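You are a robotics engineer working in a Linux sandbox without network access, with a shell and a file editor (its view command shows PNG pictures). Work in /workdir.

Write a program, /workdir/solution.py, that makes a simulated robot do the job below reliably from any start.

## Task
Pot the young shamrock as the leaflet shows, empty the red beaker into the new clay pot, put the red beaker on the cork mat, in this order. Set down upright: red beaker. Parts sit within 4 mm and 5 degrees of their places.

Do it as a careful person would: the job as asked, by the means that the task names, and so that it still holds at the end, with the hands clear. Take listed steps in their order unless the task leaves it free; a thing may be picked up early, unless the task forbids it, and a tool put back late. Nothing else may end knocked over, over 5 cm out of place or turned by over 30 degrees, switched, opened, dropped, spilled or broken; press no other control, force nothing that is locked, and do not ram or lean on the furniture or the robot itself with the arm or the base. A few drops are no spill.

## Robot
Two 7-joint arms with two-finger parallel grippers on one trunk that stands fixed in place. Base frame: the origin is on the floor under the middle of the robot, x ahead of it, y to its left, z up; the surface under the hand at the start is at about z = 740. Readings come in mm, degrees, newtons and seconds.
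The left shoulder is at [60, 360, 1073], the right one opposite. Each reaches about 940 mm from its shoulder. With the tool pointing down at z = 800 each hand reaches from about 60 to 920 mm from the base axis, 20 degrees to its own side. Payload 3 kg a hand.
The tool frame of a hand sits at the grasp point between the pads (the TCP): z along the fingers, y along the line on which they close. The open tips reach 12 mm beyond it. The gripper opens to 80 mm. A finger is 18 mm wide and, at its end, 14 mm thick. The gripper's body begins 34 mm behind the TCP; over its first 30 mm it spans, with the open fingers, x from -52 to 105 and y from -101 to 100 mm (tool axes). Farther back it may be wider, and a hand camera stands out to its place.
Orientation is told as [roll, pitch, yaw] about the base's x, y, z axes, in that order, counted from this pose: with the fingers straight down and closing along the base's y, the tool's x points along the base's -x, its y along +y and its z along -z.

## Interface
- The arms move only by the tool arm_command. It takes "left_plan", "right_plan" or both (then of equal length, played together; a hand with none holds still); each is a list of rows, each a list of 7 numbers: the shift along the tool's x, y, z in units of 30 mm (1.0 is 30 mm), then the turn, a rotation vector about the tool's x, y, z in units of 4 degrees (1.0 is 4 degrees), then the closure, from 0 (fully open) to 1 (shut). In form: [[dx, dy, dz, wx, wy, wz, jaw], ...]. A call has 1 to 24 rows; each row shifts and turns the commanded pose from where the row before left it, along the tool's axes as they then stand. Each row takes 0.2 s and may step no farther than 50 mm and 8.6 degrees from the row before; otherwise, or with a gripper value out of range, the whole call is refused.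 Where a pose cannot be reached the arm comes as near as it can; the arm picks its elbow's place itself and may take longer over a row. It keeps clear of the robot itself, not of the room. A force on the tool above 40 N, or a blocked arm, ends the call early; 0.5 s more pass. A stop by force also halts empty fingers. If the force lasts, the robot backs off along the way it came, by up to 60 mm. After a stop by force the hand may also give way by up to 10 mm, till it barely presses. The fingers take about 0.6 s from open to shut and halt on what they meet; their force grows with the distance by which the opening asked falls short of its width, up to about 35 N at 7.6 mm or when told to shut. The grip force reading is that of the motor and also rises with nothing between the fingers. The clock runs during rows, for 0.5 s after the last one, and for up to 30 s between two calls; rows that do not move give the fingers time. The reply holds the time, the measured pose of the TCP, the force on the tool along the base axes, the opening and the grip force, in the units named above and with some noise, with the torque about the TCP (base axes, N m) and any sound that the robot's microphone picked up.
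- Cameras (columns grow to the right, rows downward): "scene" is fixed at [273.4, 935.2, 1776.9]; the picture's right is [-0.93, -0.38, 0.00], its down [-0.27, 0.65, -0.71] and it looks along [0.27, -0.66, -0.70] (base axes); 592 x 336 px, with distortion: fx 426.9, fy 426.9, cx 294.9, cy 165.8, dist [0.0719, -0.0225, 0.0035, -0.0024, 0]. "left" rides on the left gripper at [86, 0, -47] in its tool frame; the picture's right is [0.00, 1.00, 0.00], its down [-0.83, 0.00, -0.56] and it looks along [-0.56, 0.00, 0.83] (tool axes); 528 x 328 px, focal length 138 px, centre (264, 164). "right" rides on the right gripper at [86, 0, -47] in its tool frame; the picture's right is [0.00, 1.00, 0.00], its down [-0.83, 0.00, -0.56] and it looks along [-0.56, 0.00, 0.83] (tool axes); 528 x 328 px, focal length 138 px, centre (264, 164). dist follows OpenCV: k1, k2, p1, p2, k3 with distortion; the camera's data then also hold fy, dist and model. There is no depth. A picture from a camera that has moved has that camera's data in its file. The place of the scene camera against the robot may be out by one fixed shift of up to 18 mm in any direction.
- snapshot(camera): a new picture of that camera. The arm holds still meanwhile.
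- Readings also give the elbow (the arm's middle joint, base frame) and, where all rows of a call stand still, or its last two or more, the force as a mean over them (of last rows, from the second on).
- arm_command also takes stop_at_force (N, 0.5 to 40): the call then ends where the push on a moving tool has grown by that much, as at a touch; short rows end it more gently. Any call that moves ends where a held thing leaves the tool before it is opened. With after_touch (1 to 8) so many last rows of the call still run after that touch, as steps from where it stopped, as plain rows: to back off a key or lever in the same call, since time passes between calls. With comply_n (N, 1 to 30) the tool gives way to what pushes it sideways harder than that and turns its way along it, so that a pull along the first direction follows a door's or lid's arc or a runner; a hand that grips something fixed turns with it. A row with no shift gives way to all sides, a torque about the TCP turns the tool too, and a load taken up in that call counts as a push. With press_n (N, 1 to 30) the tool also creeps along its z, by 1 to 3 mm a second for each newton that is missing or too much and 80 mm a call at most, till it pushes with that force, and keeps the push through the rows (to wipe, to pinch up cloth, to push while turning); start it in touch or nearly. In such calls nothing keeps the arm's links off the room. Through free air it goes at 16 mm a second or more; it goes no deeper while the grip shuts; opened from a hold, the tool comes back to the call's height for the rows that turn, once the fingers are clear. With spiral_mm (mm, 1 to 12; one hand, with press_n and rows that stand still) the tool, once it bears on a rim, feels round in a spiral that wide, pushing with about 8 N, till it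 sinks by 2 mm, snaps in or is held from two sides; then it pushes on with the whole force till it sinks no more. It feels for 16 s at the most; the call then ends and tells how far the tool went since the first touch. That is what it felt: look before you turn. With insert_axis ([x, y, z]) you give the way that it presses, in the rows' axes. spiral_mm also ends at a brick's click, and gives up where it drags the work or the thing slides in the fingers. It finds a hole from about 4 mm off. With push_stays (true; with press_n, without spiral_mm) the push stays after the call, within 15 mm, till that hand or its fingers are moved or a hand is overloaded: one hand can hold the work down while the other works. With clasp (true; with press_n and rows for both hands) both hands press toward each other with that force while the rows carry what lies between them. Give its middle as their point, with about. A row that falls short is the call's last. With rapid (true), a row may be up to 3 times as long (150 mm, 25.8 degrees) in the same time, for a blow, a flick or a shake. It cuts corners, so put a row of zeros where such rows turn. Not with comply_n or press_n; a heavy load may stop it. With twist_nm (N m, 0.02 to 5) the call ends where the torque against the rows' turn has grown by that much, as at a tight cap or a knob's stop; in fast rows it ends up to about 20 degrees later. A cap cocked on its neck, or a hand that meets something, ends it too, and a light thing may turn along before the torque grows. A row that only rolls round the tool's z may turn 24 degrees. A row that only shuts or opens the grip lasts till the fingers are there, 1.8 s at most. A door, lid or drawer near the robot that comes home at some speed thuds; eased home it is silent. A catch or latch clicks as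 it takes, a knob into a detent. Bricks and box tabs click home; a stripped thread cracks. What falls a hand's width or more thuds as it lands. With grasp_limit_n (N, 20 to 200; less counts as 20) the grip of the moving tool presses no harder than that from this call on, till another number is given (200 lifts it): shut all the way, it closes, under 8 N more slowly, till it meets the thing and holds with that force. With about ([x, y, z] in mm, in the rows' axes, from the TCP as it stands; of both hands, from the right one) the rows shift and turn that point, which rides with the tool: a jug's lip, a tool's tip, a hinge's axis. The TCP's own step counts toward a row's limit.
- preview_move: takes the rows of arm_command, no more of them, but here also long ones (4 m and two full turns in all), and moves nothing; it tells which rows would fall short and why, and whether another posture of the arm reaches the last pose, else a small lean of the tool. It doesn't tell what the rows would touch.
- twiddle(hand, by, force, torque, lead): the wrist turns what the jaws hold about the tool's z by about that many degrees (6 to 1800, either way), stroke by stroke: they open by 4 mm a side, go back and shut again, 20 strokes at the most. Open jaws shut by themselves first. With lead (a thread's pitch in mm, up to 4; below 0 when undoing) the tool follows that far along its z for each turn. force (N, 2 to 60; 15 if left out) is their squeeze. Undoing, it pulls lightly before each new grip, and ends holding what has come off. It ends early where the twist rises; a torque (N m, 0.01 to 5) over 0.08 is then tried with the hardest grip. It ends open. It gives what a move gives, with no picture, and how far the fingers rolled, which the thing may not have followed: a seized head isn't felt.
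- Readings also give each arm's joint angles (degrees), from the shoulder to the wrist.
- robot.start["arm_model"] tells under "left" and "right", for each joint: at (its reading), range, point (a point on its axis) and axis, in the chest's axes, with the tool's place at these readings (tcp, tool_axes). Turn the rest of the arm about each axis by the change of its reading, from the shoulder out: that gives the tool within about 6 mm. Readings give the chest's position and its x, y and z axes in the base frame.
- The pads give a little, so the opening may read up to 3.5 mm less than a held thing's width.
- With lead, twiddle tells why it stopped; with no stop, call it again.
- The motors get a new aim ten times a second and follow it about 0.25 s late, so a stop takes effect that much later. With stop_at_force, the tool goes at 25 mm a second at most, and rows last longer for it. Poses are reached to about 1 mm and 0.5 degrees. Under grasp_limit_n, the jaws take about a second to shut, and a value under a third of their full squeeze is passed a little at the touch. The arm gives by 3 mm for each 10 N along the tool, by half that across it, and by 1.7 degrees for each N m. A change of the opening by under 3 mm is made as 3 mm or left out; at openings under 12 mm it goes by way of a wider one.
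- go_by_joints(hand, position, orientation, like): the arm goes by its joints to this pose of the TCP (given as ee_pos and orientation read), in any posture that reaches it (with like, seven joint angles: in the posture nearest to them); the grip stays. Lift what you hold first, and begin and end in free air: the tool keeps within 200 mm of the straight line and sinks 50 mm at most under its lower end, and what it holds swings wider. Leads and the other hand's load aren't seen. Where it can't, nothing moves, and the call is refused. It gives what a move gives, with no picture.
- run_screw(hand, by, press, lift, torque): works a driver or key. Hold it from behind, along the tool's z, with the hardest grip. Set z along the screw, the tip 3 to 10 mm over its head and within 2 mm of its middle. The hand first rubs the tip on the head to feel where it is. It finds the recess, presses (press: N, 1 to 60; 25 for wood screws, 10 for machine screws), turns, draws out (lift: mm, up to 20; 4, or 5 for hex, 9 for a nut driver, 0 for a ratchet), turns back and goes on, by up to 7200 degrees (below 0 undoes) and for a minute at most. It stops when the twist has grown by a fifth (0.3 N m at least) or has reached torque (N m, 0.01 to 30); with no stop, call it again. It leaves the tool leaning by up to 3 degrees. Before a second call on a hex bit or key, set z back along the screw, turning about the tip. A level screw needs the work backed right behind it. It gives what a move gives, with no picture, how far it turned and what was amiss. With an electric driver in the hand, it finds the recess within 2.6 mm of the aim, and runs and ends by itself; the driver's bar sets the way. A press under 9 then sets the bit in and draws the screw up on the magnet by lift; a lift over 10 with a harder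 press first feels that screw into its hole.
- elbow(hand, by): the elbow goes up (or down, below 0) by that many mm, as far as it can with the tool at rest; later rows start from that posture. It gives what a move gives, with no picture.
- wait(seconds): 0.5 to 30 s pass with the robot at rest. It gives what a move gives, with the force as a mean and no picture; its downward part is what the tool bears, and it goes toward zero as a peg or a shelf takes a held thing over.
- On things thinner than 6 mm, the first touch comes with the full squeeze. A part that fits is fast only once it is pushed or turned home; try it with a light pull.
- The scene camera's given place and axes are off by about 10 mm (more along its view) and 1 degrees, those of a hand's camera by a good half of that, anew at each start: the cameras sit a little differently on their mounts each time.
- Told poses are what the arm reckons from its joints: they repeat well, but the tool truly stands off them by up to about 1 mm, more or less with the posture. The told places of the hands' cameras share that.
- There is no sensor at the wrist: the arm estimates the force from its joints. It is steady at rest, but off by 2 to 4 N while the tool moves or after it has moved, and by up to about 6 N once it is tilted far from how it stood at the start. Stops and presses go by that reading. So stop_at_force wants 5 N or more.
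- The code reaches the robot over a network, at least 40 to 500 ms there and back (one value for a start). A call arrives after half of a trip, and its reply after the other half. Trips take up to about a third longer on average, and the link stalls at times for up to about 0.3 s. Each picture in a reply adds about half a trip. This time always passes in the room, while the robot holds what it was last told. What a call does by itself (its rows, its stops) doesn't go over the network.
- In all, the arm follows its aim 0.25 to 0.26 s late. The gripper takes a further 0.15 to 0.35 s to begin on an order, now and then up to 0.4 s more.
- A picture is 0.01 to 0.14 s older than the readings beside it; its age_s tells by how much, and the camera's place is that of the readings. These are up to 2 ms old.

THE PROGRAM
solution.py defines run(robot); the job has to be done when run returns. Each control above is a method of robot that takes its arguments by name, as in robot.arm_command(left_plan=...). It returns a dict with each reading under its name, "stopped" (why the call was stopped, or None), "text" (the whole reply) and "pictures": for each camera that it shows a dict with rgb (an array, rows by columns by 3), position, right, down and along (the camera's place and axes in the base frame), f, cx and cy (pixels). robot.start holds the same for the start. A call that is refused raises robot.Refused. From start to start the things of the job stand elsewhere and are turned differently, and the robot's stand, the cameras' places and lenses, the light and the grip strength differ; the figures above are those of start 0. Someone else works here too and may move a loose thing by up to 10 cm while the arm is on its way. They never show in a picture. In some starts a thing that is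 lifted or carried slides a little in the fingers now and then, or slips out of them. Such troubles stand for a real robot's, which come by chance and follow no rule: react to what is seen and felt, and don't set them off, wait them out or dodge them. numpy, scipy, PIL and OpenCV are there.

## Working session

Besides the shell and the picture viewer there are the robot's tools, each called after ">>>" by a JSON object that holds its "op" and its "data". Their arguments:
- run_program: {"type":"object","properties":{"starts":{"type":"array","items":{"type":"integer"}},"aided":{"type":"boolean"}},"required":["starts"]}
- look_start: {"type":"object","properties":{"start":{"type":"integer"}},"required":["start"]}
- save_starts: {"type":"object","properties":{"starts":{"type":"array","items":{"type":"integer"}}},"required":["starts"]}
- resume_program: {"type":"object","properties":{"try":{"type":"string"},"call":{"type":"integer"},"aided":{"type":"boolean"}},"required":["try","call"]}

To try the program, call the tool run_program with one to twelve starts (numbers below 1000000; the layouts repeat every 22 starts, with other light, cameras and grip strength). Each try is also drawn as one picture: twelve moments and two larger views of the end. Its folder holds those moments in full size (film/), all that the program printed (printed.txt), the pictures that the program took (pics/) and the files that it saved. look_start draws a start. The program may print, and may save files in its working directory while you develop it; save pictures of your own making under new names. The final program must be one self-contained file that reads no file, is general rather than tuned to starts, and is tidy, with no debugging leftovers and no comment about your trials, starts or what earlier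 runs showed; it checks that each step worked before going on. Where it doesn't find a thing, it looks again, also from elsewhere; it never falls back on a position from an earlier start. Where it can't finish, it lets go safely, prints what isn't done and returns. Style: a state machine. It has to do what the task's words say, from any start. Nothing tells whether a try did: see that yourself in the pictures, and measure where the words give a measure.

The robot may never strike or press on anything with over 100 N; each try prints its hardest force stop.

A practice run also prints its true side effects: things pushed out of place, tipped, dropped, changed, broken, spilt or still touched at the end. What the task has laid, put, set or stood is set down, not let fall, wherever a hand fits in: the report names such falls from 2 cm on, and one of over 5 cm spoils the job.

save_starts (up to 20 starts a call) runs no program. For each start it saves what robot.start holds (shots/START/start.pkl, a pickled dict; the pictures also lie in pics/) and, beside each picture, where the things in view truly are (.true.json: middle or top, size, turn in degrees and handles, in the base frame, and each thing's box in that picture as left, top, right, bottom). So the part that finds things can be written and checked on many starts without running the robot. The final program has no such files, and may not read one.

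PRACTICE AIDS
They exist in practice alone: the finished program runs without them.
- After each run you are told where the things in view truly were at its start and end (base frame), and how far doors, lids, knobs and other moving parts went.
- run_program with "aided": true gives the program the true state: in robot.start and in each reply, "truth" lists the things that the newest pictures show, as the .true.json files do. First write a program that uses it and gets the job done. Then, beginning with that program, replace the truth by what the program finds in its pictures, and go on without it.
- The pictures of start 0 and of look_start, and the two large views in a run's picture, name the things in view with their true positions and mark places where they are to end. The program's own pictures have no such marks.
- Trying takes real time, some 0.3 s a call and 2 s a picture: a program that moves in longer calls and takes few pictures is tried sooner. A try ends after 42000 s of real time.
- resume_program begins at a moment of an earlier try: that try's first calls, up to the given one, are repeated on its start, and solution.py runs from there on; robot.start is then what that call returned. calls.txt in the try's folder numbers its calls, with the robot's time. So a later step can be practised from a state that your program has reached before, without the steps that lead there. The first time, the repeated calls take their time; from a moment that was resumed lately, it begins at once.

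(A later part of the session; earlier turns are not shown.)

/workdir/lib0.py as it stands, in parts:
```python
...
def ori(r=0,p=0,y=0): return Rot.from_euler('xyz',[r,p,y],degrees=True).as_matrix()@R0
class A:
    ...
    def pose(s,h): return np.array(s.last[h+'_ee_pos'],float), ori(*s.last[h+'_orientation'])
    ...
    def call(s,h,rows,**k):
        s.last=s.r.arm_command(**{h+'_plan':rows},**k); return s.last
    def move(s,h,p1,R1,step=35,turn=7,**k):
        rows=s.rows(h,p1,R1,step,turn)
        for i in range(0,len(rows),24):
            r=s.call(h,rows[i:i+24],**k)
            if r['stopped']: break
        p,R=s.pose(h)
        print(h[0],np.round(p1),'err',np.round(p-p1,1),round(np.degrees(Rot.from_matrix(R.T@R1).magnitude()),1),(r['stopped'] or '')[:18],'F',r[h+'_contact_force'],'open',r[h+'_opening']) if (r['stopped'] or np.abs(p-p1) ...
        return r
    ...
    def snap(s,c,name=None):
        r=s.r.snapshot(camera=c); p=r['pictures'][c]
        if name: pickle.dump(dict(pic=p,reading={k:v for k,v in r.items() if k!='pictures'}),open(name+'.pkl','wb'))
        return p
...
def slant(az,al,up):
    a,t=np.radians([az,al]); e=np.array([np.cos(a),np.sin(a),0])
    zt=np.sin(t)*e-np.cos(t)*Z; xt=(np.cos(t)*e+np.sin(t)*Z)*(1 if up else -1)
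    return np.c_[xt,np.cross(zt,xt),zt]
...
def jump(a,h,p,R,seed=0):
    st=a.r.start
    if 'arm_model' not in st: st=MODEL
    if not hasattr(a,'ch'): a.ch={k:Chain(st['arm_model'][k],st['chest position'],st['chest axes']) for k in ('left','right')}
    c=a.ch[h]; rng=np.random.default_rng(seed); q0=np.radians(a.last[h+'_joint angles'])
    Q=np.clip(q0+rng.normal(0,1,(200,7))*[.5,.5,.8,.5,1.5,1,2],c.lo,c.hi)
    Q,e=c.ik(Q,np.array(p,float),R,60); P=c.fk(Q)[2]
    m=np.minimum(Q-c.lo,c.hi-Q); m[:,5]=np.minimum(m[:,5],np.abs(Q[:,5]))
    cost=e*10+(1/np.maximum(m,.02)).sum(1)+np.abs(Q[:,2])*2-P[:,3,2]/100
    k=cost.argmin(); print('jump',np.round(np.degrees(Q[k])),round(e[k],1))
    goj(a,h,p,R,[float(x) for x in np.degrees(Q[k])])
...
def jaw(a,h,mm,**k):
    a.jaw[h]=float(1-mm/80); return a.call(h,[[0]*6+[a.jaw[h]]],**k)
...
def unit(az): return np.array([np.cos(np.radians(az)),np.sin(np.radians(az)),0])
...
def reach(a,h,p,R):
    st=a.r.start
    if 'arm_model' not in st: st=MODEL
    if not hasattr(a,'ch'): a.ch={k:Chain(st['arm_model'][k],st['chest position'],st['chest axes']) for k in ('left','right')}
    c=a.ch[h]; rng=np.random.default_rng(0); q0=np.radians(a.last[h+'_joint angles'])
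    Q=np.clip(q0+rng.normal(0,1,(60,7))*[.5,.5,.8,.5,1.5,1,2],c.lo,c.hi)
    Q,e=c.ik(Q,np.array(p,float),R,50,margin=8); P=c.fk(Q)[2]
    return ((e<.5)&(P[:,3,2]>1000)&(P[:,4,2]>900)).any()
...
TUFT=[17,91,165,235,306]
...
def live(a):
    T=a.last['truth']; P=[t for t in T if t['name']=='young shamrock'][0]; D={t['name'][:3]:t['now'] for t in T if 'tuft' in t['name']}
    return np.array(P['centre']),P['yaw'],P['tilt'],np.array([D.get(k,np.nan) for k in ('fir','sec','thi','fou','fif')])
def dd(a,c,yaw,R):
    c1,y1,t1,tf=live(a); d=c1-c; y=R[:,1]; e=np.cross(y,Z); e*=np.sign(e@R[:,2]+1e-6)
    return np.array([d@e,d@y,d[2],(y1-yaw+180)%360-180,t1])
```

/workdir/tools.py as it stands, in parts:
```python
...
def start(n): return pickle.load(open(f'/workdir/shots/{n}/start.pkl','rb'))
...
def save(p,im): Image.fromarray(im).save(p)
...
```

```bash
cd /workdir; grep -n '^k[01]' runs/022_start4/printed.txt; grep '^r \[' runs/022_start4/printed.txt | cut -c1-90 | head -30
```

```text
39:k0 b35 D30 in[0 0 0 0 0] shut0[9 -2 2 16 7] o29 tf[9 -16 -0 0 -40] lift[9 -2 16 16 7] o29 down[10 -2 3 17 7] free[10 -0 0 6 0]
40:k0 b15 D42 in[0 0 0 0 0] shut0[13 1 1 -26 2] o18 tf[8 -18 0 0 -15] free[14 8 0 -11 0]
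41:k0 b15 D35 in[0 0 0 0 0] shut0[0 12 2 -8 4] o34 tf[0 -23 0 0 -9] free[2 10 0 -7 0]
42:k0 b30 D42 in[0 0 0 0 0] shut0[32 26 0 -46 0] o4 tf[9 -0 0 0 -0] free[32 26 0 -46 0]
43:k0 b30 D35 in[0 0 0 0 0] shut0[-1 2 1 -2 3] o32 tf[-2 -18 0 0 -27] lift[-1 19 11 -2 14] o29 down[-1 17 5 -2 14] free[-2 21 0 -8 0]
44:k0 b45 D42 in[0 0 0 0 0] shut0[24 -18 0 42 0] o0 tf[1 -0 0 -0 -1] free[24 -18 0 42 0]
45:k0 b45 D35 in[0 0 0 0 0] shut0[11 -10 0 24 1] o30 tf[7 -1 0 -0 -29] free[12 -8 0 24 0]
46:k1 b15 D42 in[0 0 0 0 0] shut0[6 -4 0 -6 1] o24 tf[-20 -0 -14 -0 -0] lift[1 -5 14 -6 13] o24 down[1 -7 4 -5 13] free[0 -17 0 -46 0]
47:k1 b15 D35 in[1 -0 0 0 0] shut0[-2 -3 0 14 0] o42 tf[-19 0 -16 0 5] lift[-2 -2 14 14 0] o42 down[-2 -3 0 14 0] free[-2 -3 0 14 0]
48:k1 b30 D42 in[0 0 0 0 0] shut0[2 -2 0 -5 0] o24 tf[-18 1 -12 0 0] lift[-3 -3 13 -5 10] o24 down[1 -3 3 -6 8] free[2 -10 0 -27 0]
49:k1 b30 D35 in[1 -0 0 1 0] shut0[11 -7 1 10 3] o26 tf[-34 9 -9 0 0] free[11 -6 0 8 0]
50:k1 b45 D42 in[0 0 0 0 0] shut0[0 0 0 0 0] o0 tf[-1 1 -1 0 0] free[0 0 0 0 0]
51:k1 b45 D35 in[0 0 0 0 0] shut0[0 0 0 0 0] o0 tf[-1 1 -1 0 0] free[0 0 0 0 0]
r [ 642. -433.  849.] err [1.4 1.  6.2] 0.4  F [-1.8, -1.7, 10.2] open 29.4
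r [ 644. -413.  883.] err [-1.8 -0.2 -5.2] 0.3  F [0.2, -1.3, -1.9] open 79.9
r [ 631. -456.  859.] err [-0.8  0.4  5. ] 0.5  F [-3.6, -1.4, 11.2] open 24.0
r [ 624. -461.  890.] err [ 0.1  2.  -4.7] 0.2  F [-1.4, -2.1, -1.5] open 79.9
r [ 619. -451.  855.] err [ 0.8 -0.1  3.3] 0.3  F [-3.0, -2.1, 8.4] open 24.0
r [ 603. -453.  883.] err [-0.2 -0.2 -3.6] 0.5  F [0.0, -0.8, 0.0] open 79.9
r [ 609. -427.  864.] err [-3.3  0.9 28.8] 0.3  F [-0.2, -2.7, 0.3] open 79.7
r [ 624. -431.  848.] err [-15.1   5.   39.4] 0.2  F [-1.1, -1.5, 0.9] open 79.7
r [ 602. -425.  871.] err [ 5.9 -0.5 14.1] 0.7  F [-1.0, -1.7, 0.1] open 79.9
r [ 609. -427.  864.] err [-2.2  0.5 30.5] 0.2  F [-1.1, -1.5, -2.5] open 79.9
r [ 629. -433.  843.] err [-19.6   5.3  45.6] 0.2  F [-2.6, -1.3, -0.9] open 79.9
r [ 602. -425.  871.] err [ 6.7 -1.  14.4] 0.6  F [-1.6, -0.9, -1.7] open 79.9
r [ 634. -459.  859.] err [ 1.3 -0.2  3. ] 0.3  F [-2.7, 0.3, 6.7] open 23.5
r [ 641. -487.  883.] err [-0.7  1.8 -3.4] 0.3  F [-1.2, -1.1, 0.3] open 79.7
r [ 643. -468.  863.] err [-1.3  0.4 -4.1] 0.3  F [-1.0, -0.6, 0.3] open 36.2
r [ 643. -468.  849.] err [ 1.1 -0.7  3.3] 0.3  F [-2.7, -1.8, 5.4] open 36.2
r [ 643. -416.  874.] err [-0.6 -0.4 -8.5] 0.2 stopped in row 3 ( F [0.9, 0.5, 0.4] open 2
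r [ 643. -416.  859.] err [ 2.  -0.4  5.1] 0.2  F [0.2, -0.5, 11.6] open 19.7
r [ 652. -418.  890.] err [-2.5  0.2 -5.1] 0.5  F [-1.1, -0.7, 0.7] open 79.9
r [ 638. -411.  867.] err [-0.9  0.5 -3.9] 0.5  F [0.7, -1.5, -1.0] open 38.1
r [ 638. -411.  852.] err [ 0.6 -1.2  4.1] 0.2  F [-2.0, 0.8, 8.6] open 38.1
r [ 648. -412.  890.] err [-0.8  0.5 -3.5] 0.1  F [1.7, -0.5, -0.4] open 79.9
r [ 657. -455.  849.] err [2.3 0.  5.3] 0.3  F [1.1, -0.5, 10.7] open 31.9
r [ 676. -462.  883.] err [-2.1  0.2 -5.6] 0.3  F [0.0, -0.2, 0.0] open 79.9
r [ 651. -451.  867.] err [-0.8  0.2 -4.6] 0.4  F [0.9, -2.1, -1.7] open 35.1
r [ 651. -451.  852.] err [0.8 0.2 3.8] 0.4  F [-2.2, -0.6, 7.2] open 35.1
r [ 658. -444.  890.] err [-0.8 -0.4 -3.4] 0.3  F [1.8, -1.1, 0.2] open 79.9
r [ 655. -447.  863.] err [-1.   0.5 -4.2] 0.6 stopped in row 3 ( F [0.3, -0.2, 1.9] open 
r [ 690. -454.  871.] err [-2.7  0.2 -7.9] 0.9  F [0.4, 0.2, 0.3] open 79.9
```

```bash
cd /workdir
python3 - <<'EOF'
import numpy as np
from scipy.spatial import ConvexHull
P=np.load('/workdir/tmp/leaves.npy'); P=P[P[:,2]>796]
H=P[ConvexHull(P).vertices]; print(len(H)); np.save('/workdir/tmp/hull.npy',H)
EOF
cat > search.py <<'EOF'
import time, os
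LEAF=np.load('/workdir/tmp/leaves.npy'); LEAF=LEAF[LEAF[:,2]>796][::7]
def gpose(c,yaw,g,up):
    k,be,r,z,lat,daz=g; az=yaw+TUFT[int(k)]
    R=slant(az+180+daz,be,up); return np.array([c[0],c[1],z+c[2]-763])+r*unit(az)+lat*unit(az+90),R
def clear(g):
    p,R=gpose([0,0,763],0,g,1); L=(LEAF-p)@R; d=-L[:,2]
    palm=(d>34-3)&(np.abs(L[:,0])<19+3+np.clip(d-34,0,36)/4)
    fing=(d>-14)&(np.abs(L[:,0])<11)&(np.abs(L[:,1])>37)
    return not (palm|fing).any()
class B(A):
    def sync(s,h): s.cmd=s.pose(h)
    def go(s,h,legs,**k):
        rows=[]; p0,Ra=s.cmd
        for p1,R1,step,o in legs:
            w=Rot.from_matrix(Ra.T@R1).as_rotvec(); n=int(max(1,np.ceil(np.linalg.norm(p1-p0)/step),np.ceil(np.degrees(np.linalg.norm(w))/8))); R=Ra
            for i in range(n):
                rows.append([float(x) for x in list(R.T@(p1-p0)/n/30)+list(np.degrees(w)/n/4)+[1-o/80]]); R=R@Rot.from_rotvec(w/n).as_matrix()
            p0,Ra=p1,R1
        s.cmd=(p0,Ra)
        for i in range(0,len(rows),24):
            r=s.call(h,rows[i:i+24],**k)
            if r['stopped']: s.sync(h); break
        return np.linalg.norm(s.pose(h)[0]-p0)
def trial(a,h,g,home,want,up=1):
    c,yaw,tilt,tf=live(a); p,R=gpose(c,yaw,g,up); back=p-R[:,2]*40; out=dict(g=g,c=c,yaw=yaw)
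    a.sync(h); p0,R1=a.cmd
    if Rot.from_matrix(R1.T@R).magnitude()>.9:
        if not reach(a,h,p,R): return
        a.go(h,[(p0+40*Z,R1,40,80)]); jump(a,h,back+50*Z,R); a.sync(h)
    if a.go(h,[(back+10*Z,R,40,80)])>3:
        if not reach(a,h,p,R): return
        a.sync(h); a.go(h,[(a.cmd[0]+40*Z,a.cmd[1],40,80)]); jump(a,h,back+50*Z,R)
    a.sync(h)
    def rec(t): out[t]=(dd(a,c,yaw,R),a.last[h+'_opening'],live(a)[3]); return out[t][0]
    if a.go(h,[(back,R,30,80),(p,R,12,80)])>3: out['short']=1
    else:
        rec('in'); ok=True
        for o in (50,0):
            jaw(a,h,o,grasp_limit_n=20); d=rec('shut')
            if d[4]>9 or np.hypot(d[0],d[1])>14: ok=False; break
        if ok and a.last[h+'_opening']>8:
            a.go(h,[(p+10*Z,R,5,0),(p+45*Z,R,25,0)]); d=rec('lift')
            if d[2]>25 and not a.last['stopped']:
                T=Rot.from_rotvec(Z*np.radians(np.clip((want-yaw-TUFT[int(g[0])]-180+180)%360-180,-45,45))).as_matrix()
                c2=np.r_[home,c[2]]; p=c2+T@(p-c); R=T@R; yaw+=np.degrees(Rot.from_matrix(T).as_rotvec()[2]); c=c2
                a.go(h,[(p+45*Z,R,30,0),(p+20*Z,R,25,0)]); d=rec('carry'); t=np.radians(d[4])
                gap=763+d[2]-23*np.cos(t)-22*np.sin(t)-740
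                if not a.last['stopped']:
                    p=p+(20-gap-.5)*Z; a.go(h,[(p,R,5,0)]); rec('down')
        o=a.last[h+'_opening']
        for o in (max(o+8,50),80): jaw(a,h,o)
        rec('open')
    a.go(h,[(p-R[:,2]*45,R,15,80),(p-R[:,2]*45+15*Z,R,30,80)]); rec('free')
    return out
def session(robot,draw,n,want=50,up=1):
    import builtins; builtins_print=print
    a=B(robot); h='right'; rng=np.random.default_rng(int(time.time()*1000)%2**31+os.getpid())
    c=np.array([t for t in robot.start['truth'] if t['name']=='young shamrock'][0]['centre'])
    a.move(h,[c[0],c[1],960],ori()); a.snap(h); a.move(h,[c[0],c[1],961],ori())
    home=np.array([650.,-460]); log=[]; t0=time.time()
    for i in range(n):
        c,yaw,tilt,_=live(a)
        if tilt>8 or c[0]<560 or c[1]<-600: break
        g=draw(rng,i,yaw)
        try: o=trial(a,h,g,home,want,up)
        except robot.Refused: continue
        if o: log.append(o); pickle.dump(log,open('log.pkl','wb'))
    print('trials',len(log),'real s',round(time.time()-t0))
EOF
sed -i "s/k=cost.argmin(); print('jump',np.round(np.degrees(Q\[k\])),round(e\[k\],1))/k=cost.argmin()/" lib0.py
cat lib0.py search.py > solution.py; cat >> solution.py <<'EOF'
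def draw(rng,i,yaw):
    k=[0,1,2,3,4][(i//12)%5]
    while 1:
        g=np.array([k,rng.uniform(0,50),rng.uniform(6,36),rng.uniform(820,855),0,0])
        if clear(g) and not clear(g-[0,0,7*np.sin(np.radians(g[1])),7*np.cos(np.radians(g[1])),0,0]): return g
def run(robot): session(robot,draw,240)
EOF
```

```text
242
```

>>> {"op": "run_program", "data": {"starts": [4,26], "aided": true}}

```text
start 4: the program ran to its end; ended at 164 s after 101 calls; force stops 0; side effects: none; picture: runs/023_start4/film.png
truly, at the start (base frame, mm): wooden pot stand middle [677.0, 42.0, 750.0], turned -63.0 degrees; yellow name label middle [623.0, -138.0, 769.0], turned -99.0 degrees; glazed saucer middle [651.0, 270.0, 753.0], turned -168.0 degrees; new clay pot middle [854.0, 396.0, 783.0], turned 87.0 degrees; drainage disc middle [583.0, 439.0, 746.0], turned -116.0 degrees; coir disc middle [717.0, 411.0, 747.0], turned 50.0 degrees; young shamrock middle [745.0, -314.0, 763.0], turned 125.0 degrees; red beaker middle [787.0, -162.0, 810.0], turned 85.0 degrees; cork mat top [589.0, -290.0, 745.0], turned -87.0 degrees; first young leaf tuft middle [722.0, -296.0, 830.0], turned to 0.0 degrees (shut -45.0, open 60.0); second young leaf tuft middle [723.0, -330.0, 834.0], turned to 0.0 degrees (shut -45.0, open 60.0); fifth young leaf tuft middle [754.0, -288.0, 834.0], turned to 0.0 degrees (shut -45.0, open 60.0); third young leaf tuft middle [754.0, -338.0, 838.0], turned to 0.0 degrees (shut -45.0, open 60.0); fourth young leaf tuft middle [772.0, -314.0, 836.0], turned to 0.0 degrees (shut -45.0, open 60.0); little label block middle [623.0, -138.0, 750.0], turned -99.0 degrees; cork mat middle [589.0, -290.0, 743.0], turned -87.0 degrees
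truly, at the end (base frame, mm): wooden pot stand middle [677.0, 42.0, 750.0], turned -63.0 degrees; yellow name label middle [623.0, -138.0, 769.0], turned -99.0 degrees; glazed saucer middle [651.0, 270.0, 753.0], turned -168.0 degrees; new clay pot middle [854.0, 396.0, 783.0], turned 87.0 degrees; drainage disc middle [583.0, 439.0, 746.0], turned -116.0 degrees; coir disc middle [717.0, 411.0, 747.0], turned 50.0 degrees; young shamrock middle [638.0, -429.0, 768.0], turned -156.0 degrees; red beaker middle [787.0, -162.0, 810.0], turned 85.0 degrees; cork mat top [589.0, -290.0, 745.0], turned -87.0 degrees; first young leaf tuft middle [687.0, -394.0, 808.0], turned to -3.3 degrees (shut -45.0, open 60.0); second young leaf tuft middle [708.0, -404.0, 785.0], turned to -0.7 degrees (shut -45.0, open 60.0); fifth young leaf tuft middle [675.0, -369.0, 796.0], turned to -2.4 degrees (shut -45.0, open 60.0); third young leaf tuft middle [702.0, -382.0, 768.0], turned to -8.0 degrees (shut -45.0, open 60.0); fourth young leaf tuft middle [684.0, -367.0, 771.0], turned to -6.1 degrees (shut -45.0, open 60.0); cork mat middle [589.0, -290.0, 743.0], turned -87.0 degrees; top frame middle [628.0, -870.0, 745.0], turned -90.0 degrees
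truly, parts that move: first young leaf tuft turns from -45 (shut) to 60 (open) degrees: 0 at the start, -3.3 to 25.4 on the way, -3.3 at the end; second young leaf tuft turns from -45 (shut) to 60 (open) degrees: 0 at the start, -24.7 to 1.3 on the way, -0.7 at the end; fifth young leaf tuft turns from -45 (shut) to 60 (open) degrees: 0 at the start, -41.1 to 0 on the way, -2.4 at the end; third young leaf tuft turns from -45 (shut) to 60 (open) degrees: 0 at the start, -8 to 1.2 on the way, -8 at the end; fourth young leaf tuft turns from -45 (shut) to 60 (open) degrees: 0 at the start, -6.1 to 0.1 on the way, -6.1 at the end
trials 10 real s 118

start 26: the program ran to its end; ended at 536 s after 294 calls; force stops 0; side effects: rp leaves3 is still touched; rp leaves4 is still touched; picture: runs/023_start26/film.png
truly, at the start (base frame, mm): wooden pot stand middle [677.0, 43.0, 750.0], turned -63.0 degrees; yellow name label middle [623.0, -138.0, 769.0], turned -99.0 degrees; glazed saucer middle [651.0, 270.0, 753.0], turned -168.0 degrees; new clay pot middle [854.0, 396.0, 783.0], turned 87.0 degrees; drainage disc middle [583.0, 440.0, 746.0], turned -116.0 degrees; coir disc middle [717.0, 411.0, 747.0], turned 50.0 degrees; young shamrock middle [745.0, -314.0, 763.0], turned 125.0 degrees; red beaker middle [787.0, -162.0, 810.0], turned 85.0 degrees; cork mat top [589.0, -290.0, 745.0], turned -87.0 degrees; first young leaf tuft middle [722.0, -295.0, 830.0], turned to 0.0 degrees (shut -45.0, open 60.0); little label block middle [623.0, -138.0, 750.0], turned -99.0 degrees; fifth young leaf tuft middle [754.0, -288.0, 834.0], turned to 0.0 degrees (shut -45.0, open 60.0); second young leaf tuft middle [723.0, -330.0, 834.0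], turned to 0.0 degrees (shut -45.0, open 60.0); third young leaf tuft middle [754.0, -338.0, 838.0], turned to 0.0 degrees (shut -45.0, open 60.0); fourth young leaf tuft middle [772.0, -314.0, 836.0], turned to 0.0 degrees (shut -45.0, open 60.0); cork mat middle [589.0, -290.0, 743.0], turned -87.0 degrees
truly, at the end (base frame, mm): wooden pot stand middle [677.0, 43.0, 750.0], turned -63.0 degrees; yellow name label middle [623.0, -138.0, 769.0], turned -99.0 degrees; glazed saucer middle [651.0, 270.0, 753.0], turned -168.0 degrees; new clay pot middle [854.0, 396.0, 783.0], turned 87.0 degrees; drainage disc middle [583.0, 440.0, 746.0], turned -116.0 degrees; coir disc middle [717.0, 411.0, 747.0], turned 50.0 degrees; young shamrock middle [668.0, -503.0, 823.0], turned 50.0 degrees; red beaker middle [787.0, -162.0, 810.0], turned 85.0 degrees; cork mat top [589.0, -290.0, 745.0], turned -87.0 degrees; third young leaf tuft middle [649.0, -496.0, 899.0], turned to 11.4 degrees (shut -45.0, open 60.0); second young leaf tuft middle [655.0, -462.0, 886.0], turned to -0.1 degrees (shut -45.0, open 60.0); fourth young leaf tuft middle [683.0, -493.0, 898.0], turned to -10.4 degrees (shut -45.0, open 60.0); first young leaf tuft middle [687.0, -455.0, 874.0], turned to 0.2 degrees (shut -45.0, open 60.0); fifth young leaf tuft middle [705.0, -481.0, 886.0], turned to 0.4 degrees (shut -45.0, open 60.0); cork mat middle [589.0, -290.0, 743.0], turned -87.0 degrees; little label block middle [623.0, -138.0, 750.0], turned -99.0 degrees
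truly, parts that move: first young leaf tuft turns from -45 (shut) to 60 (open) degrees: 0 at the start, -31.2 to 13.3 on the way, 0.2 at the end; fifth young leaf tuft turns from -45 (shut) to 60 (open) degrees: 0 at the start, -40.6 to 0.7 on the way, 0.4 at the end; second young leaf tuft turns from -45 (shut) to 60 (open) degrees: 0 at the start, -25.6 to 17.8 on the way, -0.1 at the end; third young leaf tuft turns from -45 (shut) to 60 (open) degrees: 0 at the start, -24 to 11.4 on the way, 11.4 at the end; fourth young leaf tuft turns from -45 (shut) to 60 (open) degrees: 0 at the start, -18 to 0.6 on the way, -10.4 at the end
trials 32 real s 336
```

```bash
cd /workdir; cat > showlog.py <<'EOF'
import pickle,sys,glob,numpy as np
fm=lambda v:' '.join('%.0f'%x for x in v)
def load(pats):
    L=[]
    for p in pats:
        for f in sorted(glob.glob(f'runs/{p}*/log.pkl')): L+=pickle.load(open(f,'rb'))
    return L
def line(o):
    s=fm(o['g'])+' |'
    if 'in' in o and np.abs(o['in'][0]).max()>1.5: s+=' in[%s]'%fm(o['in'][0])
    for t in ('shut','carry'):
        if t in o: s+=' %s[%s]o%.0f'%(t[0],fm(o[t][0]),o[t][1])
    if 'lift' in o and 'carry' not in o: s+=' LIFT[%s]'%fm(o['lift'][0])
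    if 'down' in o: s+=' rel[%s]'%fm(o['free'][0]-o['down'][0])
    else: s+=' free[%s]'%fm(o['free'][0])
    return s
if __name__=='__main__':
    for o in sorted(load(sys.argv[1:]),key=lambda o:(o['g'][0],o['g'][2])): print(line(o))
EOF
python3 showlog.py 023
```

```text
0 29 8 851 0 0 | s[1 12 1 -8 4]o34 c[2 13 21 -8 5]o34 rel[1 0 -2 -2 -4]
0 36 8 849 0 0 | s[1 9 1 -7 2]o35 c[2 10 18 -7 3]o35 rel[0 0 -1 0 -3]
0 11 10 847 0 0 | s[-1 1 0 0 0]o46 LIFT[-3 9 0 4 0] free[-3 9 0 5 0]
0 16 10 844 0 0 | s[0 -6 0 1 0]o36 c[1 -5 15 -1 3]o35 rel[-0 1 -1 1 -3]
0 21 13 845 0 0 | s[0 -1 0 -2 0]o35 c[0 -1 18 -2 1]o35 rel[-1 1 0 0 0]
0 12 13 845 0 0 | s[-1 1 0 2 0]o35 c[-0 1 18 2 2]o35 rel[-0 1 -1 0 -2]
0 45 14 843 0 0 | s[-0 1 0 0 0]o36 c[9 11 17 -1 10]o32 rel[1 -5 -4 -8 -10]
0 9 19 846 0 0 | in[52 -10 0 15 0] s[52 -10 0 15 0]o51 free[52 -10 0 15 0]
0 17 19 846 0 0 | s[6 -3 2 19 6]o29 c[6 -2 22 19 6]o29 rel[-5 2 -2 -9 -6]
0 44 21 840 0 0 | s[10 -4 3 22 9]o29 c[8 -4 23 22 8]o29 rel[-0 1 -3 -10 -8]
0 21 21 843 0 0 | s[6 -2 3 18 7]o29 c[7 -2 23 18 7]o29 rel[-0 1 -3 -8 -7]
0 27 21 841 0 0 | s[1 3 0 -2 1]o39 c[-1 5 19 -2 4]o39 rel[-31 -40 -1 -4 -1]
0 46 22 844 0 0 | s[8 -1 3 17 7]o29 c[7 -1 21 16 7]o29 rel[-0 1 -3 -7 -7]
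0 48 23 842 0 0 | s[11 -3 3 23 9]o29 c[11 -3 24 23 9]o29 rel[0 4 -3 -15 -9]
0 34 24 835 0 0 | s[1 -5 2 8 5]o36 c[-9 -8 16 9 13]o35 rel[-3 -2 -4 -3 -12]
0 4 24 838 0 0 | free[0 0 0 0 0]
0 40 27 836 0 0 | s[0 4 0 1 1]o36 c[-5 2 16 0 6]o36 rel[-1 0 -2 2 -6]
0 39 28 833 0 0 | s[3 0 1 -1 4]o36 c[-11 -1 13 0 12]o36 rel[1 0 -4 -2 -11]
0 31 29 837 0 0 | s[1 4 0 -1 0]o37 c[-11 5 16 -2 11]o35 rel[-3 -5 -2 -7 -7]
0 45 31 829 0 0 | s[4 0 1 -1 1]o41 LIFT[-9 -7 40 -4 22] free[21 -45 5 -17 77]
0 3 32 836 0 0 | s[3 11 3 -15 8]o34 c[2 12 23 -15 10]o33 rel[-1 8 -3 23 -9]
0 6 34 833 0 0 | s[13 5 3 -20 8]o36 free[20 5 0 -15 0]
1 19 12 852 0 0 | s[-1 -1 0 11 1]o30 c[-1 -2 15 11 2]o30 rel[0 0 -1 1 -2]
1 43 16 851 0 0 | s[-2 2 0 -6 0]o25 c[-14 21 12 -9 17]o18 rel[-2 7 -6 3 -17]
1 27 17 854 0 0 | s[-2 1 1 7 2]o30 c[-5 -3 16 1 13]o24 rel[-5 -5 -5 -24 -13]
1 4 23 845 0 0 | s[1 8 3 7 8]o35 c[1 11 17 5 10]o34 rel[-2 -2 -3 -12 -10]
1 23 25 849 0 0 | s[14 -1 2 13 6]o25 free[14 1 0 3 0]
1 30 26 845 0 0 | s[22 5 0 19 0]o0 free[22 5 0 19 0]
1 25 27 844 0 0 | s[23 -0 0 3 0]o0 free[23 -0 0 3 0]
1 4 27 846 0 0 | s[18 6 0 18 0]o0 free[18 6 0 18 0]
1 43 27 848 0 0 | s[18 4 3 4 8]o25 free[16 5 0 -10 0]
1 16 32 824 0 0 | in[2 2 0 2 0] s[9 2 0 -7 0]o40 c[3 2 19 -7 10]o40 rel[3 0 -3 1 -8]
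1 27 33 822 0 0 | s[18 -14 0 19 0]o50 free[17 -15 0 17 0]
1 31 35 826 0 0 | in[1 3 0 0 0] s[4 2 0 -6 0]o40 c[-6 -1 16 -5 15]o40 rel[-3 5 -4 24 -12]
2 22 10 853 0 0 | s[-0 -4 0 -1 1]o34 c[-0 -4 20 -1 1]o34 rel[0 0 0 0 -1]
2 4 10 852 0 0 | s[-1 -2 1 -6 1]o31 c[-1 -2 18 -6 2]o31 rel[1 4 -1 -1 -2]
2 3 14 853 0 0 | s[-0 -1 1 -9 2]o30 c[-7 -3 19 -9 11]o30 rel[-14 43 55 -6 11]
2 47 17 850 0 0 | s[-2 -4 2 -8 4]o30 c[-2 -6 17 -9 5]o30 rel[0 -1 -2 1 -5]
2 15 23 845 0 0 | s[5 2 1 2 2]o32 LIFT[15 15 0 -43 0] free[15 18 0 -35 0]
2 6 26 844 0 0 | s[3 -2 0 5 0]o38 LIFT[12 8 0 -27 0] free[14 5 0 -29 0]
2 25 34 835 0 0 | s[7 5 0 -4 0]o32 c[1 4 19 -4 12]o32 rel[2 1 -4 12 -10]
2 48 34 829 0 0 | s[10 4 0 -4 0]o32 LIFT[4 1 0 -14 0] free[7 0 0 -17 0]
```

```bash
cd /workdir; python3 - <<'EOF'
from showlog import *
for o in load(['023']):
    if 'down' in o and np.abs(o['free'][0]-o['down'][0]).max()>25 or o['free'][0][4]>20:
        print(fm(o['g']))
        for t in ('shut','lift','carry','down','open','free'):
            if t in o: print('   ',t,fm(o[t][0]),'o',o[t][1],'tf',fm(o[t][2]))
EOF
ls runs/023_start26/film; tail -12 runs/023_start26/calls.txt
```

```text
0 27 21 841 0 0
    shut 1 3 0 -2 1 o 38.9 tf -2 -19 0 0 -22
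    lift 2 4 44 -2 1 o 38.6 tf -2 -19 0 0 -22
    carry -1 5 19 -2 4 o 38.6 tf 2 -19 0 0 -21
    down 1 4 1 -2 1 o 38.6 tf -1 -19 0 0 -22
    open -5 -13 0 -12 0 o 79.9 tf -4 -1 0 0 -18
    free -31 -36 0 -6 0 o 79.9 tf -1 -0 0 0 -1
2 3 14 853 0 0
    shut -0 -1 1 -9 2 o 30.4 tf 0 -17 -0 -18 0
    lift -7 -4 43 -9 11 o 30.0 tf 0 -8 8 -16 0
    carry -7 -3 19 -9 11 o 30.0 tf 0 -8 8 -16 0
    down -7 -4 4 -9 11 o 30.0 tf 0 -8 8 -16 0
    open -6 18 4 -8 11 o 79.9 tf 0 -1 8 -16 0
    free -22 39 59 -15 22 o 79.9 tf 0 -0 11 -11 0
0 45 31 829 0 0
    shut 4 0 1 -1 1 o 41.0 tf 3 -11 0 0 -20
    lift -9 -7 40 -4 22 o 34.0 tf 15 -3 0 0 -2
    open 21 -45 5 -17 77 o 79.9 tf -3 -1 -8 -6 -2
    free 21 -45 5 -17 77 o 79.9 tf -3 -1 -8 -6 -2
00_0s.png
01_23s.png
02_52s.png
03_81s.png
04_105s.png
05_133s.png
06_178s.png
07_221s.png
08_275s.png
09_341s.png
10_445s.png
11_536s.png
283 516.5 s arm_command
284 518.3 s arm_command
285 520.5 s arm_command
286 522.3 s arm_command
287 524.5 s arm_command
288 526.9 s arm_command
289 528.5 s arm_command
290 529.7 s arm_command
291 531.5 s arm_command
292 532.7 s arm_command
293 534.3 s arm_command
294 535.9 s arm_command
```

```bash
cd /workdir
python3 - <<'EOF'
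s=open('/workdir/search.py').read()
s=s.replace("""    a.go(h,[(p-R[:,2]*45,R,15,80),""","""        if np.hypot(*(out['open'][0]-out.get('down',out['shut'])[0])[:2])>9:
            out['stuck']=[]
            for i in range(4):
                a.snap(h,'stuck%d_%d'%(int(a.last['time_s']),i))
                d0=dd(a,c,yaw,R); jaw(a,h,72); jaw(a,h,80); a.go(h,[(p-R[:,2]*5,R,5,80)]); d1=dd(a,c,yaw,R); out['stuck'].append((d1-d0,live(a)[3]))
                a.go(h,[(p+R[:,2]*3,R,5,80),(p,R,5,80)])
                if np.abs(live(a)[3]).max()<4: break
    a.go(h,[(p-R[:,2]*45,R,15,80),""")
s=s.replace("[(p+10*Z,R,5,0),(p+45*Z,R,25,0)]); d=rec('lift')\n            if d[2]>25","[(p+8*Z,R,8,0),(p+22*Z,R,15,0)]); d=rec('lift')\n            if d[2]>10")
s=s.replace("[(p+45*Z,R,30,0),(p+20*Z,R,25,0)]","[(p+22*Z,R,30,0),(p+20*Z,R,25,0)]")
s=s.replace("for o in (50,0):","for o in (0,):")
open('/workdir/search.py','w').write(s)
EOF
cat lib0.py search.py > solution.py; cat >> solution.py <<'EOF'
K0=[None]
def draw(rng,i,yaw):
    if K0[0] is None: K0[0]=rng.integers(5)
    k=(K0[0]+i//8)%5
    return np.array([k,rng.uniform(10,30),rng.uniform(6,15),rng.uniform(842,852),0,rng.uniform(-25,25)])
def run(robot): session(robot,draw,120)
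EOF
```

```text
(no output)
```

>>> {"op": "run_program", "data": {"starts": [4,26], "aided": true}}

```text
start 4: the program ran to its end; ended at 611 s after 446 calls; force stops 1, the hardest at 40 N; side effects: none; picture: runs/024_start4/film.png
truly, at the start (base frame, mm): wooden pot stand middle [677.0, 42.0, 750.0], turned -63.0 degrees; yellow name label middle [623.0, -138.0, 769.0], turned -99.0 degrees; glazed saucer middle [651.0, 270.0, 753.0], turned -168.0 degrees; new clay pot middle [854.0, 396.0, 783.0], turned 87.0 degrees; drainage disc middle [583.0, 439.0, 746.0], turned -116.0 degrees; coir disc middle [717.0, 411.0, 747.0], turned 50.0 degrees; young shamrock middle [745.0, -314.0, 763.0], turned 125.0 degrees; red beaker middle [787.0, -162.0, 810.0], turned 85.0 degrees; cork mat top [589.0, -290.0, 745.0], turned -87.0 degrees; first young leaf tuft middle [722.0, -296.0, 830.0], turned to 0.0 degrees (shut -45.0, open 60.0); second young leaf tuft middle [723.0, -330.0, 834.0], turned to 0.0 degrees (shut -45.0, open 60.0); fifth young leaf tuft middle [754.0, -288.0, 834.0], turned to 0.0 degrees (shut -45.0, open 60.0); third young leaf tuft middle [754.0, -338.0, 838.0], turned to 0.0 degrees (shut -45.0, open 60.0); fourth young leaf tuft middle [772.0, -314.0, 836.0], turned to 0.0 degrees (shut -45.0, open 60.0); little label block middle [623.0, -138.0, 750.0], turned -99.0 degrees; cork mat middle [589.0, -290.0, 743.0], turned -87.0 degrees
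truly, at the end (base frame, mm): wooden pot stand middle [677.0, 42.0, 750.0], turned -63.0 degrees; yellow name label middle [623.0, -138.0, 769.0], turned -99.0 degrees; glazed saucer middle [651.0, 270.0, 753.0], turned -168.0 degrees; new clay pot middle [854.0, 396.0, 783.0], turned 87.0 degrees; drainage disc middle [583.0, 439.0, 746.0], turned -116.0 degrees; coir disc middle [717.0, 411.0, 747.0], turned 50.0 degrees; young shamrock middle [694.0, -522.0, 769.0], turned 93.0 degrees; red beaker middle [787.0, -162.0, 810.0], turned 85.0 degrees; cork mat top [589.0, -290.0, 745.0], turned -87.0 degrees; second young leaf tuft middle [738.0, -470.0, 804.0], turned to -2.0 degrees (shut -45.0, open 60.0); third young leaf tuft middle [754.0, -493.0, 814.0], turned to -3.4 degrees (shut -45.0, open 60.0); first young leaf tuft middle [745.0, -470.0, 773.0], turned to -4.7 degrees (shut -45.0, open 60.0); fourth young leaf tuft middle [766.0, -509.0, 794.0], turned to -1.0 degrees (shut -45.0, open 60.0); fifth young leaf tuft middle [764.0, -491.0, 773.0], turned to -6.3 degrees (shut -45.0, open 60.0); cork mat middle [589.0, -290.0, 743.0], turned -87.0 degrees; little label block middle [623.0, -138.0, 750.0], turned -99.0 degrees
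truly, parts that move: first young leaf tuft turns from -45 (shut) to 60 (open) degrees: 0 at the start, -45 to 9.4 on the way, -4.7 at the end; second young leaf tuft turns from -45 (shut) to 60 (open) degrees: 0 at the start, -29.1 to 22 on the way, -2 at the end; fifth young leaf tuft turns from -45 (shut) to 60 (open) degrees: 0 at the start, -28.3 to 10.9 on the way, -6.3 at the end; third young leaf tuft turns from -45 (shut) to 60 (open) degrees: 0 at the start, -45 to 10.4 on the way, -3.4 at the end; fourth young leaf tuft turns from -45 (shut) to 60 (open) degrees: 0 at the start, -41.4 to 8.5 on the way, -1 at the end
trials 40 real s 420

start 26: the program ran to its end; ended at 1088 s after 670 calls; force stops 0; side effects: none; picture: runs/024_start26/film.png
truly, at the start (base frame, mm): wooden pot stand middle [677.0, 43.0, 750.0], turned -63.0 degrees; yellow name label middle [623.0, -138.0, 769.0], turned -99.0 degrees; glazed saucer middle [651.0, 270.0, 753.0], turned -168.0 degrees; new clay pot middle [854.0, 396.0, 783.0], turned 87.0 degrees; drainage disc middle [583.0, 440.0, 746.0], turned -116.0 degrees; coir disc middle [717.0, 411.0, 747.0], turned 50.0 degrees; young shamrock middle [745.0, -314.0, 763.0], turned 125.0 degrees; red beaker middle [787.0, -162.0, 810.0], turned 85.0 degrees; cork mat top [589.0, -290.0, 745.0], turned -87.0 degrees; first young leaf tuft middle [722.0, -295.0, 830.0], turned to 0.0 degrees (shut -45.0, open 60.0); little label block middle [623.0, -138.0, 750.0], turned -99.0 degrees; fifth young leaf tuft middle [754.0, -288.0, 834.0], turned to 0.0 degrees (shut -45.0, open 60.0); second young leaf tuft middle [723.0, -330.0, 834.0], turned to 0.0 degrees (shut -45.0, open 60.0); third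 young leaf tuft middle [754.0, -338.0, 838.0], turned to 0.0 degrees (shut -45.0, open 60.0); fourth young leaf tuft middle [772.0, -314.0, 836.0], turned to 0.0 degrees (shut -45.0, open 60.0); cork mat middle [589.0, -290.0, 743.0], turned -87.0 degrees
truly, at the end (base frame, mm): wooden pot stand middle [677.0, 43.0, 750.0], turned -63.0 degrees; yellow name label middle [623.0, -138.0, 769.0], turned -99.0 degrees; glazed saucer middle [651.0, 270.0, 753.0], turned -168.0 degrees; new clay pot middle [854.0, 396.0, 783.0], turned 87.0 degrees; drainage disc middle [583.0, 440.0, 746.0], turned -116.0 degrees; coir disc middle [717.0, 411.0, 747.0], turned 50.0 degrees; young shamrock middle [648.0, -419.0, 768.0], turned 132.0 degrees; red beaker middle [787.0, -162.0, 810.0], turned 85.0 degrees; cork mat top [589.0, -290.0, 745.0], turned -87.0 degrees; fourth young leaf tuft middle [587.0, -443.0, 809.0], turned to -3.4 degrees (shut -45.0, open 60.0); third young leaf tuft middle [594.0, -468.0, 800.0], turned to -1.8 degrees (shut -45.0, open 60.0); fifth young leaf tuft middle [575.0, -425.0, 789.0], turned to -1.2 degrees (shut -45.0, open 60.0); second young leaf tuft middle [590.0, -468.0, 771.0], turned to -4.0 degrees (shut -45.0, open 60.0); first young leaf tuft middle [579.0, -442.0, 766.0], turned to -9.3 degrees (shut -45.0, open 60.0); cork mat middle [589.0, -290.0, 743.0], turned -87.0 degrees; little label block middle [623.0, -138.0, 750.0], turned -99.0 degrees
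truly, parts that move: first young leaf tuft turns from -45 (shut) to 60 (open) degrees: 0 at the start, -27.9 to 8.9 on the way, -9.3 at the end; fifth young leaf tuft turns from -45 (shut) to 60 (open) degrees: 0 at the start, -33.3 to 13.1 on the way, -1.2 at the end; second young leaf tuft turns from -45 (shut) to 60 (open) degrees: 0 at the start, -31.2 to 11.2 on the way, -4 at the end; third young leaf tuft turns from -45 (shut) to 60 (open) degrees: 0 at the start, -45 to 7.3 on the way, -1.8 at the end; fourth young leaf tuft turns from -45 (shut) to 60 (open) degrees: 0 at the start, -45 to 9.7 on the way, -3.4 at the end
trials 60 real s 730
```

```bash
cd /workdir; cat > showlog2.py <<'EOF'
from showlog import *
def short(o):
    g=o['g']; s='k%d a%+3.0f b%2.0f r%2.0f z%2.0f l%+.0f'%(g[0],g[5],g[1],g[2],g[3]-800,g[4])
    if 'shut' not in o: return s+' -'
    if np.abs(o['in'][0]).max()>1.5: s+=' IN'
    d=o['shut'][0]; s+=' s%.0f y%+.0f o%.0f'%(np.hypot(*d[:2]),d[3],o['shut'][1])
    if 'down' in o:
        c=o['carry']; r=o['free'][0]-o['down'][0]; s+=' t%.0f do%.0f rel%.0f'%(c[0][4],o['shut'][1]-c[1],np.hypot(*r[:2]))
    else: s+=' FAIL'
    if 'stuck' in o: s+=' STUCK%d'%len(o['stuck'])
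    if o['free'][0][4]>20: s+=' TIP'
    return s
if __name__=='__main__':
    L=[short(o) for o in sorted(load(sys.argv[1:]),key=lambda o:(o['g'][0],o['g'][5]))]; n=(len(L)+1)//2
    for i in range(n): print(L[i].ljust(56),L[i+n] if i+n<len(L) else '')
EOF
python3 showlog2.py 024
```

```text
k0 a-24 b18 r 7 z44 l+0 s5 y-19 o37 t5 do2 rel1          k2 a -2 b18 r12 z42 l+0 IN s3 y+8 o38 t6 do3 rel1
k0 a-20 b28 r 9 z50 l+0 s3 y-9 o37 t0 do0 rel1           k2 a -2 b15 r10 z52 l+0 s6 y-2 o34 t2 do0 rel9
k0 a-18 b26 r 7 z51 l+0 s12 y-10 o42 FAIL STUCK1         k2 a +5 b18 r 6 z43 l+0 IN s6 y+4 o37 t5 do1 rel10 STUCK1
k0 a-18 b17 r11 z43 l+0 s2 y-3 o40 t1 do0 rel0           k2 a +5 b12 r13 z51 l+0 s2 y-6 o30 t3 do0 rel9 STUCK1
k0 a-18 b29 r13 z46 l+0 s2 y-15 o35 t0 do0 rel0          k2 a +5 b18 r 8 z48 l+0 IN s6 y+4 o34 t3 do0 rel6
k0 a-15 b18 r12 z51 l+0 s10 y-13 o35 t5 do0 rel1         k2 a +8 b11 r 9 z48 l+0 s2 y+0 o33 t3 do1 rel4
k0 a-14 b19 r10 z52 l+0 s8 y-15 o35 t4 do0 rel23 STUCK4  k2 a+10 b26 r14 z51 l+0 s6 y-3 o35 t3 do1 rel1
k0 a-12 b28 r 9 z51 l+0 s13 y+0 o40 FAIL STUCK1          k2 a+14 b28 r14 z43 l+0 IN s9 y+5 o42 FAIL STUCK1
k0 a-11 b25 r13 z49 l+0 s6 y-6 o35 t3 do1 rel1           k2 a+18 b11 r10 z42 l+0 IN s7 y-7 o47 FAIL STUCK1
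k0 a -8 b28 r14 z43 l+0 s1 y+3 o35 t1 do0 rel1           k2 a+24 b17 r13 z48 l+0 s8 y+6 o42 t6 do5 rel4
k0 a -4 b22 r13 z50 l+0 s6 y+1 o36 t5 do2 rel0           k3 a-21 b16 r12 z52 l+0 s8 y-20 o31 t2 do0 rel6
k0 a +5 b25 r14 z50 l+0 s10 y-3 o35 FAIL STUCK4          k3 a-20 b10 r 8 z47 l+0 s6 y-12 o39 t1 do0 rel1
k0 a +6 b14 r 7 z45 l+0 s1 y-2 o49 t1 do0 rel2           k3 a-18 b23 r 7 z49 l+0 s13 y-10 o31 t1 do0 rel0
k0 a +8 b28 r12 z50 l+0 s9 y-2 o35 t4 do1 rel0           k3 a-16 b19 r 9 z47 l+0 s4 y-2 o49 FAIL STUCK1
k0 a+10 b27 r 9 z48 l+0 s11 y+9 o34 t10 do4 rel3         k3 a-15 b15 r14 z48 l+0 s2 y+0 o36 t1 do0 rel0
k0 a+13 b21 r10 z50 l+0 s8 y+12 o34 FAIL STUCK3          k3 a-14 b17 r12 z46 l+0 s1 y-1 o38 t2 do0 rel0
k0 a+14 b27 r12 z44 l+0 s5 y+2 o49 FAIL STUCK2           k3 a-14 b23 r11 z45 l+0 s1 y-5 o38 t1 do0 rel1
k0 a+16 b30 r 9 z49 l+0 s1 y+0 o49 t3 do1 rel1           k3 a-13 b11 r12 z46 l+0 s2 y+0 o37 t1 do1 rel0
k0 a+17 b21 r12 z43 l+0 IN s6 y+3 o50 t1 do0 rel3        k3 a-11 b27 r 7 z44 l+0 s10 y+1 o38 t5 do0 rel0
k0 a+17 b22 r12 z43 l+0 IN s9 y+3 o51 t2 do1 rel2        k3 a -9 b18 r 8 z42 l+0 IN s14 y+1 o37 t14 do0 rel4
k0 a+18 b14 r15 z43 l+0 IN s7 y+7 o48 FAIL               k3 a -1 b13 r10 z50 l+0 s1 y+4 o38 t4 do1 rel8
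k0 a+18 b30 r14 z48 l+0 s3 y-2 o50 FAIL STUCK4           k3 a +1 b14 r14 z43 l+0 IN s8 y+2 o45 FAIL
k0 a+22 b28 r12 z45 l+0 s2 y+1 o52 FAIL STUCK1           k3 a +4 b11 r13 z44 l+0 IN s23 y+7 o35 FAIL
k0 a+23 b28 r12 z42 l+0 IN s8 y+1 o56 t1 do0 rel1        k3 a+17 b18 r11 z43 l+0 IN s13 y+9 o51 FAIL
k1 a-25 b19 r12 z52 l+0 s7 y-10 o41 FAIL                 k3 a+24 b29 r 9 z50 l+0 s3 y-16 o44 t2 do0 rel2
k1 a-24 b18 r12 z42 l+0 IN s5 y-4 o32 t2 do0 rel3        k3 a+25 b26 r 6 z49 l+0 s6 y+0 o50 FAIL STUCK1
k1 a-22 b17 r 8 z50 l+0 s6 y-6 o41 t1 do0 rel1           k4 a-22 b19 r10 z51 l+0 s14 y-19 o35 t3 do0 rel4
k1 a-16 b12 r 7 z48 l+0 s3 y-1 o42 t1 do0 rel1           k4 a-17 b19 r14 z49 l+0 s11 y-9 o34 t0 do0 rel0
k1 a-13 b16 r11 z48 l+0 s4 y+5 o45 FAIL STUCK1           k4 a-16 b25 r 9 z51 l+0 s10 y-15 o36 t6 do4 rel1
k1 a-11 b18 r11 z50 l+0 s3 y+4 o42 t1 do0 rel1           k4 a-12 b24 r14 z50 l+0 s7 y-5 o35 t4 do1 rel0
k1 a -7 b16 r14 z46 l+0 s4 y+13 o46 FAIL STUCK1          k4 a-12 b16 r12 z49 l+0 s10 y-5 o34 t1 do0 rel1
k1 a -2 b11 r 7 z45 l+0 IN s6 y+10 o42 t6 do0 rel0       k4 a-11 b14 r13 z51 l+0 s7 y-9 o31 t9 do4 rel4
k1 a -1 b22 r 8 z51 l+0 s5 y+12 o42 t0 do0 rel1          k4 a-10 b23 r 9 z44 l+0 s14 y-12 o40 t16 do0 rel5
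k1 a +2 b17 r 9 z42 l+0 -                                k4 a-10 b19 r 7 z48 l+0 s7 y-5 o36 t2 do0 rel4
k1 a +3 b17 r11 z51 l+0 IN s5 y+6 o33 t4 do2 rel3        k4 a -7 b15 r 9 z51 l+0 s9 y-9 o33 t1 do0 rel3
k1 a +5 b23 r12 z49 l+0 IN s8 y+23 o42 t1 do0 rel1       k4 a -3 b21 r10 z43 l+0 IN s8 y+15 o36 t15 do5 rel8
k1 a +7 b16 r14 z42 l+0 -                                k4 a +1 b19 r 8 z43 l+0 IN s14 y+18 o37 t11 do0 rel5
k1 a +8 b17 r 8 z43 l+0 IN s15 y-14 o27 FAIL             k4 a +3 b25 r 7 z43 l+0 IN s12 y+20 o37 t8 do0 rel3
k1 a+10 b20 r 9 z48 l+0 IN s21 y-5 o26 FAIL              k4 a +5 b10 r10 z44 l+0 IN s4 y+22 o34 t3 do4 rel1
k1 a+10 b14 r14 z42 l+0 IN s41 y-11 o23 FAIL STUCK4 TIP  k4 a +5 b11 r10 z45 l+0 s3 y+23 o35 t3 do5 rel1
k1 a+13 b17 r13 z42 l+0 IN s9 y-19 o35 FAIL STUCK1       k4 a +7 b15 r 8 z52 l+0 s2 y+1 o35 t6 do0 rel3 STUCK4
k1 a+16 b18 r13 z45 l+0 IN s12 y-1 o32 t18 do9 rel6      k4 a +9 b18 r12 z44 l+0 IN s7 y+10 o32 t3 do4 rel13 STUCK1
k1 a+18 b12 r11 z51 l+0 IN s7 y-8 o22 t4 do0 rel8        k4 a +9 b21 r10 z50 l+0 s8 y+4 o34 t3 do2 rel1
k1 a+20 b21 r11 z43 l+0 IN s65 y-33 o19 FAIL STUCK4 TIP  k4 a+16 b11 r11 z50 l+0 s5 y+9 o21 t3 do0 rel8
k2 a-24 b11 r12 z51 l+0 s3 y-10 o36 t0 do0 rel1          k4 a+17 b14 r 8 z49 l+0 s4 y-7 o36 t5 do0 rel10 STUCK1
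k2 a-22 b11 r13 z46 l+0 s2 y+4 o42 FAIL                  k4 a+19 b29 r 7 z44 l+0 IN s3 y-3 o59 t0 do0 rel2
k2 a-21 b14 r10 z44 l+0 s2 y+5 o43 FAIL                  k4 a+21 b12 r 8 z45 l+0 s3 y-1 o53 t8 do6 rel6
k2 a-12 b26 r12 z47 l+0 s1 y+1 o40 t1 do0 rel2           k4 a+21 b11 r14 z49 l+0 s6 y+17 o20 t2 do0 rel8
k2 a-10 b23 r14 z44 l+0 s1 y+12 o45 t7 do4 rel1          k4 a+23 b24 r 9 z49 l+0 s1 y-8 o36 t3 do0 rel13 STUCK4
k2 a -7 b12 r11 z46 l+0 s1 y+0 o36 t5 do2 rel1           k4 a+25 b26 r13 z46 l+0 s2 y-3 o47 FAIL STUCK4
```

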